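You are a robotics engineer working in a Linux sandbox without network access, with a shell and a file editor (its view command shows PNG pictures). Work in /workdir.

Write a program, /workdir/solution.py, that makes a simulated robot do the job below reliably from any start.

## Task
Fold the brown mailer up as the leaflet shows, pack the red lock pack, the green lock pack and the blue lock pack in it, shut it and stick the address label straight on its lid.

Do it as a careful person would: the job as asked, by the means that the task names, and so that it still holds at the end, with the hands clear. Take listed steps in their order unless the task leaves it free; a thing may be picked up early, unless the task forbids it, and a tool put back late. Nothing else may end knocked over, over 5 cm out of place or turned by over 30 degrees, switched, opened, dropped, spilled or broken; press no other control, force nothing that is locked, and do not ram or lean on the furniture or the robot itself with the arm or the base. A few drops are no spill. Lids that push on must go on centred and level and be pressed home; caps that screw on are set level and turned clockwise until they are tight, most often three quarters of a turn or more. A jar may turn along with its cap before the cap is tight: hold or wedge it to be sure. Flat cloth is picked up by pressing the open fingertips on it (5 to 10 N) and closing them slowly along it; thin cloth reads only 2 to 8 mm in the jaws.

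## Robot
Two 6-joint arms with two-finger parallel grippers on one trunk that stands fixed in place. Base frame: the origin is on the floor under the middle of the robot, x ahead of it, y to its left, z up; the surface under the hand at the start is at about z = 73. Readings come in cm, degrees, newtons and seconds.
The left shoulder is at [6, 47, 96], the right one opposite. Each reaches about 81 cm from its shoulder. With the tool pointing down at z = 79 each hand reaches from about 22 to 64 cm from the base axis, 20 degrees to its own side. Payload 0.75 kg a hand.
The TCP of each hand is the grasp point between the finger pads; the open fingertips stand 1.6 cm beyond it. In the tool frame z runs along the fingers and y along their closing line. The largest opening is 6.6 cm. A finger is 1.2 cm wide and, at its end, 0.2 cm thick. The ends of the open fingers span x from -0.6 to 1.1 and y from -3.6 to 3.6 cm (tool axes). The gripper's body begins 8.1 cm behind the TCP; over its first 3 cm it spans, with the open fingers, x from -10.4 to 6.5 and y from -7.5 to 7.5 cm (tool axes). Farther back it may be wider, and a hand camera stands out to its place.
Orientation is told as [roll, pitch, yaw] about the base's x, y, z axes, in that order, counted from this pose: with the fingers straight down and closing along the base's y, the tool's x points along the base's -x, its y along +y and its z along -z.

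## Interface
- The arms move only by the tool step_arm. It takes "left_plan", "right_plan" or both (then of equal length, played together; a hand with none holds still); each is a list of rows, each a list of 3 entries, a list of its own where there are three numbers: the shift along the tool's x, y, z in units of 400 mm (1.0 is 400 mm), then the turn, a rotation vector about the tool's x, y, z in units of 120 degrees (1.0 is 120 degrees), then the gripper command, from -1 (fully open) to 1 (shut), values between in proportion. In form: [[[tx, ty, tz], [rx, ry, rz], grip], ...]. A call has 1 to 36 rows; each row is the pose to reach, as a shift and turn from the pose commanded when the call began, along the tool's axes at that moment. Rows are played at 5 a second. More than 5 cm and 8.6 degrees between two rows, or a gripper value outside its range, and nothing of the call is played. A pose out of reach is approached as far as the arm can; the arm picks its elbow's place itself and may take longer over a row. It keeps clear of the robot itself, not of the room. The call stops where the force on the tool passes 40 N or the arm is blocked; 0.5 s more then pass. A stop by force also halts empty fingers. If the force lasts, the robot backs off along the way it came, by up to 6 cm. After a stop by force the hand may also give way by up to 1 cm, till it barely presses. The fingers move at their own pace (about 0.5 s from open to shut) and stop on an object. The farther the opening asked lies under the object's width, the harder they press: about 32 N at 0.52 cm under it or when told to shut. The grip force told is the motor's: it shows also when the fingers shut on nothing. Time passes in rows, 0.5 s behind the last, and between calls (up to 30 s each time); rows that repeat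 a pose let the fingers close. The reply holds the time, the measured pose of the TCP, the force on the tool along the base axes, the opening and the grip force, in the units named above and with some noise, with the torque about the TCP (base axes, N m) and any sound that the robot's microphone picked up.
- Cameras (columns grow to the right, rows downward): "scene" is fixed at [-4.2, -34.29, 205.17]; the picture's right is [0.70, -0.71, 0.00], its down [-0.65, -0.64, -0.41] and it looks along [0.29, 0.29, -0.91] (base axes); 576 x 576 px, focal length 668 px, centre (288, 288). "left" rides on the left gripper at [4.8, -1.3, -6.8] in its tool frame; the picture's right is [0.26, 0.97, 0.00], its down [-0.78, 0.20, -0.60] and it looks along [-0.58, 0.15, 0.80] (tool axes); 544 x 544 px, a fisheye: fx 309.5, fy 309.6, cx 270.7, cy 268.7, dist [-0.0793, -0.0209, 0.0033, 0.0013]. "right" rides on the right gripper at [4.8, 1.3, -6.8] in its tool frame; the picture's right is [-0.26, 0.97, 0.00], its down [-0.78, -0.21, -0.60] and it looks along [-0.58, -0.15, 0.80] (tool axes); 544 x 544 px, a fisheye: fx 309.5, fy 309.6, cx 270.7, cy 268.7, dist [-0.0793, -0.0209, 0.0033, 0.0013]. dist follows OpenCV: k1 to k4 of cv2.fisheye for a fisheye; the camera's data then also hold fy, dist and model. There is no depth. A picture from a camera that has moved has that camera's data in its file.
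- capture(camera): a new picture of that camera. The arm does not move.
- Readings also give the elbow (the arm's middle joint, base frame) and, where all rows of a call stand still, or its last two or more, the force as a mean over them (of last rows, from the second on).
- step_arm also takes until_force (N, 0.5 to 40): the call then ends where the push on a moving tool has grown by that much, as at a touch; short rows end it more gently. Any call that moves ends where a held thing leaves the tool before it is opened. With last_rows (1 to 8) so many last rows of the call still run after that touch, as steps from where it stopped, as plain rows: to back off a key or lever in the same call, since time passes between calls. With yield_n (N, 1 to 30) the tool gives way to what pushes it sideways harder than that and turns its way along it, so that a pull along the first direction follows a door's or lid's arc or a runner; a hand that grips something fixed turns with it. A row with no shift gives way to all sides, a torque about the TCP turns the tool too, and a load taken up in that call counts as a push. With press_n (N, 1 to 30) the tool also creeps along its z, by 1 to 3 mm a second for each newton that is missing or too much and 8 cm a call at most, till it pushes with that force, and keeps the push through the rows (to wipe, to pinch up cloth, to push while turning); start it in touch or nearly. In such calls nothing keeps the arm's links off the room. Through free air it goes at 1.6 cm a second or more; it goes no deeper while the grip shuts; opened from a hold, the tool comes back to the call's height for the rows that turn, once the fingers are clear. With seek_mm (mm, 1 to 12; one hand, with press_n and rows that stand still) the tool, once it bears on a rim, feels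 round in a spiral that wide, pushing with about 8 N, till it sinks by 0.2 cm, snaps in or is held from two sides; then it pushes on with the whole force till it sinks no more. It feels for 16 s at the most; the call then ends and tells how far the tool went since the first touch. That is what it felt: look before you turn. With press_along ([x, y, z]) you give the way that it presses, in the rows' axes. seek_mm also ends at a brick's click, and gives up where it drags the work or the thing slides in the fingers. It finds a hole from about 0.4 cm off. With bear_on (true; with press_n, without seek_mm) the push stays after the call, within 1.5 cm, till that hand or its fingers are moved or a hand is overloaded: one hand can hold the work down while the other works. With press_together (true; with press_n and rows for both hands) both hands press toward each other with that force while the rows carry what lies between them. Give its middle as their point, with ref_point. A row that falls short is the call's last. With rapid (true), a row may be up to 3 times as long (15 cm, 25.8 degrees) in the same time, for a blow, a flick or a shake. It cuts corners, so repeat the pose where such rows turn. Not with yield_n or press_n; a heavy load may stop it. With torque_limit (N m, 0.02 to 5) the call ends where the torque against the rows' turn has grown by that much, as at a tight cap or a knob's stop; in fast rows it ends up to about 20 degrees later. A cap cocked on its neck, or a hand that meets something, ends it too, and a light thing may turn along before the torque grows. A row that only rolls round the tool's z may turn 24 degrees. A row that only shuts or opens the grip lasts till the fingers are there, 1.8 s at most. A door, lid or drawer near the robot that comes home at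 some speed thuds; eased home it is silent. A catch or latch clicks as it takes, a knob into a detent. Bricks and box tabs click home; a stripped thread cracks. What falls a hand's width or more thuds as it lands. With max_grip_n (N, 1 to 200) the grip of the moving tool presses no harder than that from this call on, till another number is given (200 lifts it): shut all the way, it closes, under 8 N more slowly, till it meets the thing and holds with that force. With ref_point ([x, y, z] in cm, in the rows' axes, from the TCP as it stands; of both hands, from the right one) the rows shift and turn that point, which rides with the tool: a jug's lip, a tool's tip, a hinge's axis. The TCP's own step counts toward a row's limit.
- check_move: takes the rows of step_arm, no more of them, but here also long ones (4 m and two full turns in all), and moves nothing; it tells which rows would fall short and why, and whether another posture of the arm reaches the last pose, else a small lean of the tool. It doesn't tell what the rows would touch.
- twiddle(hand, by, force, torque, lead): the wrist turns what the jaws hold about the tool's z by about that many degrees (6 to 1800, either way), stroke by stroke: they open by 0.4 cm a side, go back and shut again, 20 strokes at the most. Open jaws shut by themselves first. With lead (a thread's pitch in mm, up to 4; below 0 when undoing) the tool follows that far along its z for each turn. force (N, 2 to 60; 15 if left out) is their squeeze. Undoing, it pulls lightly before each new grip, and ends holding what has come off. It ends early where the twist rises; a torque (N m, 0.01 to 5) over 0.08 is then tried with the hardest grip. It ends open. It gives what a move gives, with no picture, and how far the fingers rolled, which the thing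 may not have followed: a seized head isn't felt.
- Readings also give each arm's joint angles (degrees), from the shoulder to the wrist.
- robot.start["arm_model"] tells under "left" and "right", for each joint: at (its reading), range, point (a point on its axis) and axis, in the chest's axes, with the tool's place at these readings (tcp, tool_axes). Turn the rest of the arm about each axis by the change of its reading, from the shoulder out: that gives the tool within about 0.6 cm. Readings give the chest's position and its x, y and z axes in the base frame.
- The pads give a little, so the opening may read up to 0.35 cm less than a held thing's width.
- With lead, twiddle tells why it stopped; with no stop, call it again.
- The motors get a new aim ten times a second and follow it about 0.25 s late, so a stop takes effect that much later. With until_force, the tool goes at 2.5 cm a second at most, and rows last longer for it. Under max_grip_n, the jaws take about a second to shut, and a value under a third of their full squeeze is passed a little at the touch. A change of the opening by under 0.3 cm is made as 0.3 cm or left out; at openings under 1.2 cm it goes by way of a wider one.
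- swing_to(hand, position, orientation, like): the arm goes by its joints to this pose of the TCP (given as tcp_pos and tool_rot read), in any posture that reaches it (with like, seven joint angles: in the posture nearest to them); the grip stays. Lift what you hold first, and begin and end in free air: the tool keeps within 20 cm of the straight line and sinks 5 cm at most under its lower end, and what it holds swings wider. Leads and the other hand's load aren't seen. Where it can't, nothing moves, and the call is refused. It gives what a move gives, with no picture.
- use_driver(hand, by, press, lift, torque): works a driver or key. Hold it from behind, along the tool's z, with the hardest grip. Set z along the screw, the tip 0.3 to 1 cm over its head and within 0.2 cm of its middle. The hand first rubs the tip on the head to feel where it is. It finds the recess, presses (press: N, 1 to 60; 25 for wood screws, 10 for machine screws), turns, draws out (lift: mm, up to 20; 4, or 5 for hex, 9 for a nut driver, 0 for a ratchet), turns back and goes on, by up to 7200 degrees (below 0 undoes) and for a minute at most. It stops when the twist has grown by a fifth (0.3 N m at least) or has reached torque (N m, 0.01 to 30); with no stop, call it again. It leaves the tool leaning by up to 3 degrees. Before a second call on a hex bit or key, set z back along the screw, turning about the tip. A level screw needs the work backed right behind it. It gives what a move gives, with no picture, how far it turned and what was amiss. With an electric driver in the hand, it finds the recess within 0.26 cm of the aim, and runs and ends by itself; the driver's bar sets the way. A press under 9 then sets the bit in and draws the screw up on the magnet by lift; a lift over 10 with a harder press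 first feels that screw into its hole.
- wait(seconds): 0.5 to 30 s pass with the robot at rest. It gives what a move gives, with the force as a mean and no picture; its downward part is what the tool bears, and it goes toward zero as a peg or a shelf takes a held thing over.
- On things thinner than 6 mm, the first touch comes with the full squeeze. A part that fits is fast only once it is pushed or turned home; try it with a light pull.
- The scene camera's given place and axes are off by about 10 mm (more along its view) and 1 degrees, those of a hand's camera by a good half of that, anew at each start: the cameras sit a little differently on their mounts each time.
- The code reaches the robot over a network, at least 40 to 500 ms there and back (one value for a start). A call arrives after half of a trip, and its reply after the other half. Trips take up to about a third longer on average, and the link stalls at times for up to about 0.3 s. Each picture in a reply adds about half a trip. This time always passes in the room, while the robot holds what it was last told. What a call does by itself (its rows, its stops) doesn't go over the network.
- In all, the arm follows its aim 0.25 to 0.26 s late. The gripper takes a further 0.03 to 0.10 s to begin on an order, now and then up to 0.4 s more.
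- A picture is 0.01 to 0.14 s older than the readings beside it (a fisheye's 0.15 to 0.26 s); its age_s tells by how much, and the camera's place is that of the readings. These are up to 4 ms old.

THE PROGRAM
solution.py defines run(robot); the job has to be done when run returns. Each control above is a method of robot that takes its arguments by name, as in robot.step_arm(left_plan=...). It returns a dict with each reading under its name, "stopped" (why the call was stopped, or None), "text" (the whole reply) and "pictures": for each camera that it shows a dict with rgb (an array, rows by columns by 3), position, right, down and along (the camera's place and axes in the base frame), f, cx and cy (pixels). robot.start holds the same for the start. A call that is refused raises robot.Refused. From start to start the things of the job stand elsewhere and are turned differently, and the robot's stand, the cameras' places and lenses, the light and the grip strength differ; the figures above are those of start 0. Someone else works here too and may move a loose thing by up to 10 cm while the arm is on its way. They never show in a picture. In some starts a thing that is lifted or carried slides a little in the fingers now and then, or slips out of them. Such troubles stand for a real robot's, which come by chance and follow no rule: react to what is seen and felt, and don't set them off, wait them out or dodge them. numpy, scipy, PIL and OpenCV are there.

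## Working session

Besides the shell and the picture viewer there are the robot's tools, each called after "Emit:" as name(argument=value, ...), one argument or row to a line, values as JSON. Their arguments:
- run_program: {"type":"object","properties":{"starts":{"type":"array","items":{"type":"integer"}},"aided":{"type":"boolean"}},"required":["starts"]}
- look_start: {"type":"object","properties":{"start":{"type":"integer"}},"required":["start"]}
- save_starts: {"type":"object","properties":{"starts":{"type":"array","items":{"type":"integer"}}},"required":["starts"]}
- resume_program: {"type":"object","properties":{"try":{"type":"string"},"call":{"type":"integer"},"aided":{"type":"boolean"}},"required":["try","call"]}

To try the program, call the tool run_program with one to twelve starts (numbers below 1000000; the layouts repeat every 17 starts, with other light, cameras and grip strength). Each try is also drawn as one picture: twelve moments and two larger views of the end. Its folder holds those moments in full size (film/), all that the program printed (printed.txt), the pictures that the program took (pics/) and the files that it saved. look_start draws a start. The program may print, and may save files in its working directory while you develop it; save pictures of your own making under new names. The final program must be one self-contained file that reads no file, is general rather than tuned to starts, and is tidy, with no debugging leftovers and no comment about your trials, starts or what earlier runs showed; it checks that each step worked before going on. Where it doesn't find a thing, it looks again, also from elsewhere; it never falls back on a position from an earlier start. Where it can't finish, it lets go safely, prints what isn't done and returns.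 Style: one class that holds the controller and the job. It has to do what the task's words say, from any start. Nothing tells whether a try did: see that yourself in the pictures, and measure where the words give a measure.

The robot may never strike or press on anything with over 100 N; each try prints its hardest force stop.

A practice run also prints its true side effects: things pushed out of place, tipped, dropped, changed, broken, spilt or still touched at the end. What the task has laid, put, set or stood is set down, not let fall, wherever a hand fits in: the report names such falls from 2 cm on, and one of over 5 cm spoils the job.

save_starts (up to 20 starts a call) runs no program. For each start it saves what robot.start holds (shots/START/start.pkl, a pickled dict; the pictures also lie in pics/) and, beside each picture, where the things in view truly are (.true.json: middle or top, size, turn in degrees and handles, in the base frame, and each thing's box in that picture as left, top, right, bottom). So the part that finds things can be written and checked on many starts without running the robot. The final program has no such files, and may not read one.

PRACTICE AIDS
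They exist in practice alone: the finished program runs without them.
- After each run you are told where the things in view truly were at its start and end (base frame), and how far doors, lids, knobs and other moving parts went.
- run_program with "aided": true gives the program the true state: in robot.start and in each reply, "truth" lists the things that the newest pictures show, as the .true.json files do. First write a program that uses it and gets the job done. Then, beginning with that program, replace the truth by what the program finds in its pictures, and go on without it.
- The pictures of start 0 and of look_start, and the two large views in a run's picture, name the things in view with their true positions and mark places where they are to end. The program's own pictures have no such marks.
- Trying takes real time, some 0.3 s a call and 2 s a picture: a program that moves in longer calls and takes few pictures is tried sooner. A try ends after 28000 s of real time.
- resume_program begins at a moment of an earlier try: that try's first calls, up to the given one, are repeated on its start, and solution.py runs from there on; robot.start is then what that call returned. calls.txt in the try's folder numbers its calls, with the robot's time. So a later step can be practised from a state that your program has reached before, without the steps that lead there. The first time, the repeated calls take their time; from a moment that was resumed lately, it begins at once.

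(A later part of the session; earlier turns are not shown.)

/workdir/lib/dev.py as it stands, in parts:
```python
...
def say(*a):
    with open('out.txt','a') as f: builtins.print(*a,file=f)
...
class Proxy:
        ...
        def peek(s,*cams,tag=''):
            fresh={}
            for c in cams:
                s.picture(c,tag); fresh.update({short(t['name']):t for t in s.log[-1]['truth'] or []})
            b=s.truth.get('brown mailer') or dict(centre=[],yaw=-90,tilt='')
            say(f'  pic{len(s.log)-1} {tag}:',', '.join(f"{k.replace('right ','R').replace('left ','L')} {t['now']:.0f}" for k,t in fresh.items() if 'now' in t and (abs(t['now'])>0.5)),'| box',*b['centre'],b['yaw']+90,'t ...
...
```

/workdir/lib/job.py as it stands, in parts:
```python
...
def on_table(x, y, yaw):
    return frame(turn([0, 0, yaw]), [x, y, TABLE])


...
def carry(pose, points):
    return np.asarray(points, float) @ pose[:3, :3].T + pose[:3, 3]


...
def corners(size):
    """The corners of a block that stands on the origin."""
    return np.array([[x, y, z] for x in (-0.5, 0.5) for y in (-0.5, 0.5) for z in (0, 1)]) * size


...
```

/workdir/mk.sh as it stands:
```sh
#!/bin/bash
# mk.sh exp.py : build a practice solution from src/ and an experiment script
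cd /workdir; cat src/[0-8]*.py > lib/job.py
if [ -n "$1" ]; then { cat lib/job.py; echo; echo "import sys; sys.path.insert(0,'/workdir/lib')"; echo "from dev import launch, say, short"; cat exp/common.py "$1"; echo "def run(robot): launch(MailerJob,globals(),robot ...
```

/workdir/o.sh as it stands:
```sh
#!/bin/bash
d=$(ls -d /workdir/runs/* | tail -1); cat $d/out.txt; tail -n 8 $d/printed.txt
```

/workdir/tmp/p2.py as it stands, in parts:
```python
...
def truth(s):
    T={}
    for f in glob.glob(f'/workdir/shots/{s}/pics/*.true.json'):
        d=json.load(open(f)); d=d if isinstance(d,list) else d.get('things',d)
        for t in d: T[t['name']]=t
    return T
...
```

```bash
cd /workdir && ls && wc -l src/*.py && cat exp/e45.py && cat exp/common.py && cat src/70_label.py
```

```text
__pycache__
exp
lib
mk.sh
o.sh
pics
runs
shots
solution.py
src
start0
states
tmp
  136 src/00_head.py
  225 src/10_motion.py
  307 src/20_vision.py
   66 src/25_things.py
   86 src/30_hands.py
  133 src/40_packs.py
  230 src/50_fold.py
  105 src/60_shut.py
   55 src/70_label.py
 1343 total
def script(j):
    j.fold['lid']=91
    j.slide_shut_box(on_table(39,j.line,0)); j.park(); j.look(); j.mark('slid')
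    l=j.truth['address label']; P=on_table(*l['centre'][:2],l['yaw']+90)
    j.move(right=j.label_pinch(P,-7,16,65,4))
    j.peel_label(P,65); j.mark('peeled')
    j.lay_label(); j.park(); lab(j); j.mark('labelled')
def true_line(j):
    l=j.truth['address label']; lab=on_table(*l['centre'][:2],l['yaw']+90)
    return max(-9,carry(lab,corners([12,12,7])+[3.9,0,0])[:,1].max()+24)
def lab(j):
    j.peek('right','left'); l=j.truth['address label']; b=j.truth.get('brown mailer lid') or j.truth['lid']
    say('   label',l['centre'],l['yaw'],l['tilt'],l['foot_top_z'],j.now['right_width'],'lid',b['centre'],b['yaw'],b['now'])

    # ------------------------------------------------------------------ the label

    def label_pinch(self, place, x, z, tilt, width=0.0):
        """The right hand's waypoint along a label's axis, tilted down, with its lower fingertip here."""
        return self.tip('right', [x, 0, z], [0, tilt - 90, 90], width, 1, place)

    def lid_press(self, x, y, height=0.0, press=0.0, width=0.0, place=None):
        """The left hand's waypoint with its fingertips on the shut lid."""
        return self.tip('left', [x, y, 6.5 + height], [0, 6, 0] if width else [30, 8, 0], width, place=place, force=-press * UP)

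    def slide_shut_box(self, goal):
        """Slide the shut mailer under two fingertips."""
        def at(share, height=0.0, press=0.0):
            pose, width, force = self.tip('left', [0, 0, 6.6 + height], [22, 0, 90], OPEN, place=between(self.box, goal, share))
            return pose, width, press * (0.35 * unit(goal[:3, 3] - self.box[:3, 3]) * (share > 0) - UP)

        self.move(left=[at(0, 5), at(0, 1)])
        self.move(left=[at(0), at(0, 0, 9)] + [at(share, 0, 9) for share in (0.05, 0.5, 1)], pace=1.0, touching=True)
        self.box = goal
        self.unhold('left')

    def peel_label(self, place, tilt):
        """Scoop up the label's free end, pinch it and peel it off the feeder."""
        def at(x, z, width=0.0):
            return self.label_pinch(place, x, z, tilt, width)

        x, z = -4.6 + 1.5 * cos(tilt), 7.5 - 1.5 * sin(tilt)
        wide = min(OPEN, (1.5 * sin(tilt) + 0.6) / cos(tilt))
        self.go(right=[at(x - 4.5 * cos(tilt) - 0.5, z + 4.5 * sin(tilt), wide), at(x - 1.5 * cos(tilt) - 0.5, 7.3, wide)])
        self.move(right=[at(x - 0.5, z - 0.1, wide), at(x, z, wide)], pace=0.6); lab(self)
        self.move(right=[at(x + 0.25, 7.2, 0.75 * wide), at(x + 0.6, 8.4, 1.5), at(x + 1.2, 9.6)], pace=0.35, touching=True, rest=3); lab(self)
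        self.move(right=[at(4.5 - 7.4 * cos(tilt), z) for z in (7.5 + 7.4 * sin(tilt), 18)], pace=1.0, touching=True); lab(self)

    def lay_label(self):
        """Lay the label's far end on the lid, press it on, draw the finger out from under it and press it all on."""
        place = self.box @ frame(None, [0, -2.3, 0])

        def at(angle, height=0.0, width=0.0):
            return self.label_pinch(place, 4.5 - 7.45 * cos(angle), 6.5 + 7.45 * sin(angle) + height, 30, width)

        self.go(right=[at(37, 7), at(37, 1.2)], left=self.tip('left', [8, 9, 13], [25, 10, 130], OPEN)); lab(self)
        self.move(right=[at(angle) for angle in (37, 30, 22, 14, 7)], pace=0.6, touching=True); lab(self)
        self.move(left=[self.lid_press(3, -2.3, height) for height in (5, 1)])
        for x in (3.2, 1.0):
            self.move(left=[self.lid_press(x, -2.3, *step) for step in ((1, 0), (0, 0), (0, 8))], pace=1.0, touching=True, rest=2); lab(self)
            if x > 2:
                self.move(left=self.lid_press(x, -2.3, 1), touching=True)
        self.move(right=[self.label_pinch(place, x, z, 30, 1.6) for x, z in ((-2.9, 7.3), (-3.6, 7), (-6.5, 6.9), (-8, 11))],
                  pace=0.5, touching=True); lab(self)
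        self.move(left=self.lid_press(1, -2.3, 1.5), touching=True)
        for x in (-1.2, -3.4):
            self.move(left=[self.lid_press(x, -2.3, *step) for step in ((1.5, 0), (0, 0), (0, 8), (0, 8), (0, 0), (1.5, 0))], pace=1.0, touching=True)
        lab(self)
        self.rise('left')
```

Emit:
resume_program(
  try="085_start4",
  call=496,
  aided=true,
)

```text
start 4: the program ran to its end; ended at 1045 s after 12 calls; force stops 0; side effects: none; picture: runs/089_start4/film.png
truly, at the start (base frame, cm): brown mailer middle [28.7, -3.6, 73.1], turned -103.0 degrees; red lock pack middle [26.3, 26.7, 74.0], turned -96.0 degrees; brown mailer inside top [29.1, -3.6, 73.3], turned -103.0 degrees; green lock pack middle [37.5, 25.1, 74.0], turned 89.0 degrees; blue lock pack middle [45.9, 14.7, 74.0], turned -88.0 degrees; address label middle [49.5, -35.0, 80.5], turned -111.0 degrees; brown mailer left inner wall middle [33.1, 15.4, 73.1], turned to 0.0 degrees (shut 90.0, open 0.0); brown mailer left wall top middle [32.3, 12.0, 73.1], turned to 0.0 degrees (shut 90.0, open 0.0); brown mailer left back ear middle [40.0, 5.7, 73.1], turned to 0.0 degrees (shut 90.0, open 0.0); brown mailer left outer wall middle [31.5, 8.6, 73.1], turned to -0.0 degrees (shut 90.0, open 0.0); brown mailer right back ear middle [34.7, -16.9, 73.1], turned to 0.0 degrees (shut 90.0, open 0.0); brown mailer left lid wing middle [48.6, 2.6, 73.1], turned to 0.0 degrees (shut 90.0, open 0.0); brown mailer right outer wall middle [25.8, -15.7, 73.1], turned to -0.0 degrees (shut 90.0, open 0.0); brown mailer right wall top middle [25.0, -19.1, 73.1], turned to 0.0 degrees (shut 90.0, open 0.0); brown mailer back wall middle [37.5, -5.6, 73.1], turned to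 -0.0 degrees (shut 90.0, open 0.0); brown mailer right inner wall middle [24.3, -22.5, 73.1], turned to 0.0 degrees (shut 90.0, open 0.0)
truly, at the end (base frame, cm): address label middle [49.5, -35.0, 80.5], turned -111.0 degrees; label feeder middle [53.1, -36.4, 76.7], turned -111.0 degrees; red twin lock middle [47.7, -50.6, 74.7], turned -52.0 degrees; brown mailer left wall top middle [39.3, 9.6, 79.5], turned to 80.9 degrees (shut 90.0, open 0.0); yellow buckle middle [41.9, -50.6, 74.0], turned -7.0 degrees; green buckle middle [36.1, -50.6, 74.0], turned 2.0 degrees; brown mailer left outer wall middle [39.3, 9.9, 76.3], turned to 89.6 degrees (shut 90.0, open 0.0); brown mailer left lid wing middle [39.4, 8.6, 76.9], turned to 93.7 degrees (shut 90.0, open 0.0); brown mailer left inner wall middle [39.3, 9.2, 76.5], turned to 98.3 degrees (shut 90.0, open 0.0); black trim tray middle [39.0, -53.2, 73.5], turned -90.0 degrees; yellow twin lock middle [47.7, -55.8, 74.7], turned -106.0 degrees; yellow bell end middle [30.3, -50.6, 74.4], turned -89.0 degrees; brown mailer lid middle [39.5, 0.6, 79.2], turned to 91.5 degrees (shut 90.0, open 0.0); brown mailer right wall top middle [39.6, -8.4, 79.5], turned to 81.8 degrees (shut 90.0, open 0.0); brown mailer right outer wall middle [39.6, -8.8, 76.3], turned to 89.6 degrees (shut 90.0, open 0.0); brown mailer back wall middle [45.3, 0.7, 76.3], turned to 90.8 degrees (shut 90.0, open 0.0)
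truly, parts that move: brown mailer left inner wall turns from 90 (shut) to 0 (open) degrees: 0 at the start, 0 to 98.3 on the way, 98.3 at the end; brown mailer left wall top turns from 90 (shut) to 0 (open) degrees: 0 at the start, 0 to 80.9 on the way, 80.9 at the end; brown mailer left back ear turns from 90 (shut) to 0 (open) degrees: 0 at the start, 0 to 0 on the way, 0 at the end; brown mailer left outer wall turns from 90 (shut) to 0 (open) degrees: -0 at the start, -0 to 89.6 on the way, 89.6 at the end; brown mailer right back ear turns from 90 (shut) to 0 (open) degrees: 0 at the start, 0 to 0 on the way, 0 at the end; brown mailer left lid wing turns from 90 (shut) to 0 (open) degrees: 0 at the start, 0 to 93.7 on the way, 93.7 at the end; brown mailer right outer wall turns from 90 (shut) to 0 (open) degrees: -0 at the start, -0 to 89.6 on the way, 89.6 at the end; brown mailer right wall top turns from 90 (shut) to 0 (open) degrees: 0 at the start, 0 to 81.8 on the way, 81.8 at the end
```

```bash
cd /workdir && ./o.sh | grep -v "  pic" | tail -40; cat runs/089_start4/printed.txt | tail -20
```

```text
resumed 0.02 085_start4 shut2
  look1 [39.7  0.8] 0.7 err  good 233/262
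== slid @503 t=1038.7
Traceback (most recent call last):
  File "/workdir/lib/dev.py", line 93, in launch
    try: script(j)
         ~~~~~~^^^
  File "solution.py", line 1358, in script
    j.peel_label(P,65); j.mark('peeled')
    ~~~~~~~~~~~~^^^^^^
  File "solution.py", line 1319, in peel_label
    self.move(right=[at(x - 0.5, z - 0.1, wide), at(x, z, wide)], pace=0.6); lab(self)
                                                                             ~~~^^^^^^
  File "solution.py", line 1352, in lab
    say('   label',l['centre'],l['yaw'],l['tilt'],l['foot_top_z'],j.now['right_width'],'lid',b['centre'],b['yaw'],b['now'])
                                                                                                         ~^^^^^^^
KeyError: 'yaw'

end @508 t=1044.5
```

```bash
cd /workdir && cat > exp/common.py <<'EOF'
def true_line(j):
    l=j.truth['address label']; lab=on_table(*l['centre'][:2],l['yaw']+90)
    return max(-9,carry(lab,corners([12,12,7])+[3.9,0,0])[:,1].max()+24)
def lab(j):
    j.peek('right','left'); l=j.truth['address label']; b=j.truth.get('lid') or {}
    say('   label',l['centre'],l['yaw'],l['tilt'],l['foot_top_z'],j.now['right_width'],'lid',b.get('centre'),b.get('now'))
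EOF
./mk.sh exp/e45.py; cat lib/dev.py
```

```text
"""Practice harness: logging, truth, resuming."""
import pickle, glob, copy, builtins, time, traceback, numpy as np
from scipy.spatial.transform import Rotation
np.set_printoptions(precision=2,suppress=True,linewidth=200)
def say(*a):
    with open('out.txt','a') as f: builtins.print(*a,file=f)
SKIP=('at','watch','wanted','truth','trace','robot','now','panel_map','rim_panel','rim_point','rim_along','rings','log','marks')
SHORT={'front wall':'front','back wall':'back','tuck flap':'tuck','lid wing':'wing','outer wall':'outer','wall top':'top','inner wall':'inner'}
def short(n):
    n=n.replace('brown mailer ','')
    for k,v in SHORT.items(): n=n.replace(k,v)
    return n
class Proxy:
    def __init__(s,r): s.r=r; s.start=r.start; s.Refused=r.Refused; s.calls=0; s.last=None; s.job=None
    def __getattr__(s,k):
        f=getattr(s.r,k)
        def g(**kw):
            o=f(**kw); s.calls+=1; s.last=o
            if 'clock' in o: s.reading=o
            for t in o.get('truth') or []: s.job.truth[short(t['name'])]=t
            if k!='capture':
                extra=[l[:170] for l in o['text'].split('\n') if l.strip() and not l.startswith(('clock','left_','right_','chest','left joints','right joints','stops so'))]
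                if extra and k!='check_move': say(f'   !{s.calls} [{o.get("clock")}]',*extra)
            return o
        return g
def harness(Job,G):
    class Dev(Job):
        def __init__(s,robot):
            p=Proxy(robot); p.job=s; s.truth={}; s.log=[]; s.trace=[]; s.marks=[]; s.stage=None; s.verbose=False; s.wanted=[]; s.watch=None
            if robot.start.get('clock',0)>0:
                s.robot=p; s.now=robot.start; s.prepare_blank(); key=s.key(); best=None
                for f in sorted(glob.glob('/workdir/runs/*/marks.pkl')):
                    for k,calls,st in pickle.load(open(f,'rb')):
                        d=np.abs(k-key).max()
                        if best is None or d<=best[0]+1e-9: best=(d,calls,st,f)
                s.force={h:np.zeros(3) for h in G['SIDE']}; s.bend={h:np.zeros(6) for h in G['SIDE']}; s.__dict__.update(best[2]); p.calls=best[1]; say('resumed',round(best[0],2),best[3][14:-10],s.stage)
            else: super().__init__(p)
            for t in robot.start.get('truth') or []: s.truth[short(t['name'])]=t
        def play(s,rows,**kw):
            if s.verbose:
                cmd={}
                for h in rows[0]:
                    q=s.joints(h); cmd[h]=[]
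                    for r in rows: q=s.solve(h,r[h][0],q); cmd[h].append(q)
            ok=super().play(rows,**kw)
            s.check(rows)
            if s.watch: s.watch()
            if s.verbose: s.trace.append(dict(ok=ok,cmd=cmd,q={h:s.joints(h) for h in cmd},aim=dict(s.aim),sag=dict(s.sag),slack=dict(s.slack),F={h:s.now[h+'_contact_force']+s.now[h+'_torque'] for h in cmd}))
            return ok
        def lead(s,hand,pose,force):
            c=super().lead(hand,pose,force); s.wanted.append((hand,pose,G['apart'](s.aimed(hand),pose))); return c
        def check(s,rows):
            worst={}; n=len(rows[0])
            for i,(h,p,(d,a)) in enumerate(s.wanted):
                w=rows[min(i//n,len(rows)-1)][h][1]; B=s.hand_blocks(w); P=G['carry'](p,np.concatenate(B)); body=P[np.concatenate(B)[:,2]<0]
                for k,v in (('reach',d+a/5-0.15),('table',73.5-body[:,2].min()),('platform',np.minimum(19.5-P[:,0],85.2-P[:,2]).max()),('leaflet',np.minimum(P[:,0]-60.5-0.3*(P[:,2]-73),20-P[:,1]).max())):
                    if v>0: worst[h[0]+' '+k]=round(float(max(v,worst.get(h[0]+' '+k,0))),1)
            if worst: say(f'   ?{s.robot.calls}',worst)
            s.wanted=[]
        def key(s): return np.r_[s.now['clock'],s.now['left_tcp_pos'],s.now['right_tcp_pos'],s.now['left_tool_rot'],s.now['right_tool_rot']]
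        def mark(s,name):
            if 'clock' not in (s.robot.last or {'clock':0}): s.now=s.robot.wait(seconds=0.5)
            s.stage=name; say(f'== {name} @{s.robot.calls} t={s.now["clock"]}')
            s.marks.append((s.key(),s.robot.calls,copy.deepcopy({k:v for k,v in s.__dict__.items() if k not in SKIP})))
            pickle.dump(s.marks,open('marks.pkl','wb'))
        def picture(s,hand,tag=''):
            o=s.robot.capture(camera=hand); shot=o['pictures'][hand]
            s.log.append(dict(cam=hand,tag=tag or s.stage,pic=shot,truth=o.get('truth'),now={k:v for k,v in s.now.items() if k not in('pictures','truth','arm_model','text')},
                state=copy.deepcopy({k:v for k,v in s.__dict__.items() if k not in SKIP})))
            return s.develop(hand,shot) if hand!='scene' else None
        def peek(s,*cams,tag=''):
            fresh={}
            for c in cams:
                s.picture(c,tag); fresh.update({short(t['name']):t for t in s.log[-1]['truth'] or []})
            b=s.truth.get('brown mailer') or dict(centre=[],yaw=-90,tilt='')
            say(f'  pic{len(s.log)-1} {tag}:',', '.join(f"{k.replace('right ','R').replace('left ','L')} {t['now']:.0f}" for k,t in fresh.items() if 'now' in t and (abs(t['now'])>0.5)),'| box',*b['centre'],b['yaw']+90,'tilt',b['tilt'])
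        def look(s,hands=('left','right'),loose=None,span=4,views=None):
            n=len(s.log); e=super().look(hands,loose,span,views); b=s.truth.get('brown mailer'); T={}
            for x in s.log[n:]: T.update({short(t['name']):t.get('now') for t in x['truth'] or []})
            err=np.r_[s.box[:2,3]-b['centre'][:2],G['heading'](s.box)-b['yaw']-90].round(1) if b and 'brown mailer' in T else ''
            say(f'  look{len(s.log)-1}',s.box[:2,3].round(1),round(G['heading'](s.box),1),'err',err,f"good {e['good'].sum()}/{len(e['good'])}",*[f"{k.replace('right ','R').replace('left ','L')} {s.fold[k]:.0f}/{T.get(k) if T.get(k) is None else round(T[k])}" for k in loose or {}])
            return e
        def true_box(s):
            b=s.truth['brown mailer']; s.box=G['on_table'](*b['centre'][:2],b['yaw']+90)
        def where(s,h,finger=0,tag=''):
            d=s.tool(h)[:3,3]-s.aimed(h)[:3,3]
            say(f'  {tag} {h[0]} tip',s.tip_at(h,finger).round(2),'miss',d.round(2),'F',np.round(s.now[h+'_contact_force']),'w',s.now[h+'_width'])
        def finish(s):
            pickle.dump(s.log,open('log.pkl','wb')); pickle.dump(s.trace,open('trace.pkl','wb')); say(f'end @{s.robot.calls} t={s.now["clock"]}')
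    return Dev
def launch(Job,G,robot,script):
    j=harness(Job,G)(robot)
    try: script(j)
    except Exception: say(traceback.format_exc()[-1500:])
    finally: j.finish()
def offline(Job,e):
    """A job object in the state of a logged picture."""
    j=Job.__new__(Job); j.prepare_blank(); j.__dict__.update(copy.deepcopy(e['state'])); j.now=e['now']; return j
```

Emit:
resume_program(
  try="085_start4",
  call=496,
  aided=true,
)

```text
start 4: the program ran to its end; ended at 1100 s after 49 calls; force stops 0; side effects: none; picture: runs/090_start4/film.png
truly, at the start (base frame, cm): brown mailer middle [28.7, -3.6, 73.1], turned -103.0 degrees; red lock pack middle [26.3, 26.7, 74.0], turned -96.0 degrees; brown mailer inside top [29.1, -3.6, 73.3], turned -103.0 degrees; green lock pack middle [37.5, 25.1, 74.0], turned 89.0 degrees; blue lock pack middle [45.9, 14.7, 74.0], turned -88.0 degrees; address label middle [49.5, -35.0, 80.5], turned -111.0 degrees; brown mailer left inner wall middle [33.1, 15.4, 73.1], turned to 0.0 degrees (shut 90.0, open 0.0); brown mailer left wall top middle [32.3, 12.0, 73.1], turned to 0.0 degrees (shut 90.0, open 0.0); brown mailer left back ear middle [40.0, 5.7, 73.1], turned to 0.0 degrees (shut 90.0, open 0.0); brown mailer left outer wall middle [31.5, 8.6, 73.1], turned to -0.0 degrees (shut 90.0, open 0.0); brown mailer right back ear middle [34.7, -16.9, 73.1], turned to 0.0 degrees (shut 90.0, open 0.0); brown mailer left lid wing middle [48.6, 2.6, 73.1], turned to 0.0 degrees (shut 90.0, open 0.0); brown mailer right outer wall middle [25.8, -15.7, 73.1], turned to -0.0 degrees (shut 90.0, open 0.0); brown mailer right wall top middle [25.0, -19.1, 73.1], turned to 0.0 degrees (shut 90.0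, open 0.0); brown mailer back wall middle [37.5, -5.6, 73.1], turned to -0.0 degrees (shut 90.0, open 0.0); brown mailer right inner wall middle [24.3, -22.5, 73.1], turned to 0.0 degrees (shut 90.0, open 0.0)
truly, at the end (base frame, cm): address label middle [40.3, -1.3, 79.4], turned -90.0 degrees; brown mailer right wall top middle [39.6, -8.3, 79.5], turned to 81.8 degrees (shut 90.0, open 0.0); brown mailer left wall top middle [39.3, 9.7, 79.5], turned to 80.9 degrees (shut 90.0, open 0.0); brown mailer right outer wall middle [39.6, -8.7, 76.3], turned to 89.6 degrees (shut 90.0, open 0.0); brown mailer right inner wall middle [39.6, -7.9, 76.4], turned to 97.5 degrees (shut 90.0, open 0.0); brown mailer left outer wall middle [39.3, 10.0, 76.3], turned to 89.6 degrees (shut 90.0, open 0.0); brown mailer right lid wing middle [39.6, -7.0, 76.9], turned to 103.0 degrees (shut 90.0, open 0.0); brown mailer left lid wing middle [39.4, 8.7, 76.9], turned to 93.7 degrees (shut 90.0, open 0.0); brown mailer left inner wall middle [39.3, 9.3, 76.5], turned to 98.3 degrees (shut 90.0, open 0.0); brown mailer lid middle [39.5, 0.7, 79.2], turned to 91.4 degrees (shut 90.0, open 0.0); brown mailer back wall middle [45.3, 0.8, 76.3], turned to 90.9 degrees (shut 90.0, open 0.0); brown mailer front wall middle [33.5, 0.6, 76.3], turned to 89.5 degrees (shut 90.0, open 0.0); label feeder middle [53.1, -36.4, 76.7], turned -111.0 degrees; mailer leaflet middle [69.8, -3.8, 86.9], turned -91.0 degrees; yellow buckle middle [41.9, -50.6, 74.0], turned -7.0 degrees; red twin lock middle [47.7, -50.6, 74.7], turned -52.0 degrees
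truly, parts that move: brown mailer left inner wall turns from 90 (shut) to 0 (open) degrees: 0 at the start, 0 to 98.3 on the way, 98.3 at the end; brown mailer left wall top turns from 90 (shut) to 0 (open) degrees: 0 at the start, 0 to 80.9 on the way, 80.9 at the end; brown mailer left back ear turns from 90 (shut) to 0 (open) degrees: 0 at the start, 0 to 0 on the way, 0 at the end; brown mailer left outer wall turns from 90 (shut) to 0 (open) degrees: -0 at the start, -0 to 89.6 on the way, 89.6 at the end; brown mailer right back ear turns from 90 (shut) to 0 (open) degrees: 0 at the start, 0 to 0 on the way, 0 at the end; brown mailer left lid wing turns from 90 (shut) to 0 (open) degrees: 0 at the start, 0 to 93.7 on the way, 93.7 at the end; brown mailer right outer wall turns from 90 (shut) to 0 (open) degrees: -0 at the start, -0 to 89.6 on the way, 89.6 at the end; brown mailer right wall top turns from 90 (shut) to 0 (open) degrees: 0 at the start, 0 to 81.8 on the way, 81.8 at the end
```

```bash
cd /workdir && ./o.sh | grep -v "  pic" | tail -40; python3 lib/view.py - "range(len(L))" 6 300
```

```text
resumed 0.02 085_start4 shut2
  look1 [39.8  0.8] 0.7 err  good 231/265
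== slid @503 t=1038.6
   label [49.5, -35.0, 80.5] -111.0 0 [80.4, 80.6] 4.59 lid [39.6, 0.6, 79.2] 91.5
   label [49.8, -35.0, 82.0] -111.0 5 [80.5, 83.5] 0.03 lid [39.6, 0.6, 79.2] 91.5
   label [51.8, -36.0, 87.7] -111.0 68 [83.6, 91.9] 0.03 lid [39.6, 0.6, 79.2] 91.5
== peeled @517 t=1055.9
   label [41.0, -1.0, 83.2] -89.0 37 [80.6, 85.8] 0.03 lid [39.6, 0.6, 79.2] 91.5
   label [40.5, -1.3, 80.2] -90.0 3 [79.4, 81.0] 0.03 lid [39.6, 0.6, 79.2] 91.5
   label [40.5, -1.3, 80.2] -90.0 2 [79.4, 81.0] 0.03 lid [39.5, 0.7, 79.3] 90.8
   label [40.4, -1.2, 80.1] -90.0 2 [79.3, 80.9] 0.03 lid [39.5, 0.7, 79.2] 91.4
   ?533 {'r platform': 1.4}
   label [40.2, -1.2, 79.5] -90.0 2 [79.3, 79.6] 1.56 lid [39.5, 0.7, 79.2] 91.4
   label [40.3, -1.3, 79.4] -90.0 2 [79.2, 79.6] 1.56 lid [39.5, 0.7, 79.2] 91.4
   label [40.3, -1.3, 79.4] -90.0 2 [79.2, 79.6] 6.56 lid [39.5, 0.7, 79.2] 91.4
== labelled @545 t=1099.9
end @545 t=1099.9
```

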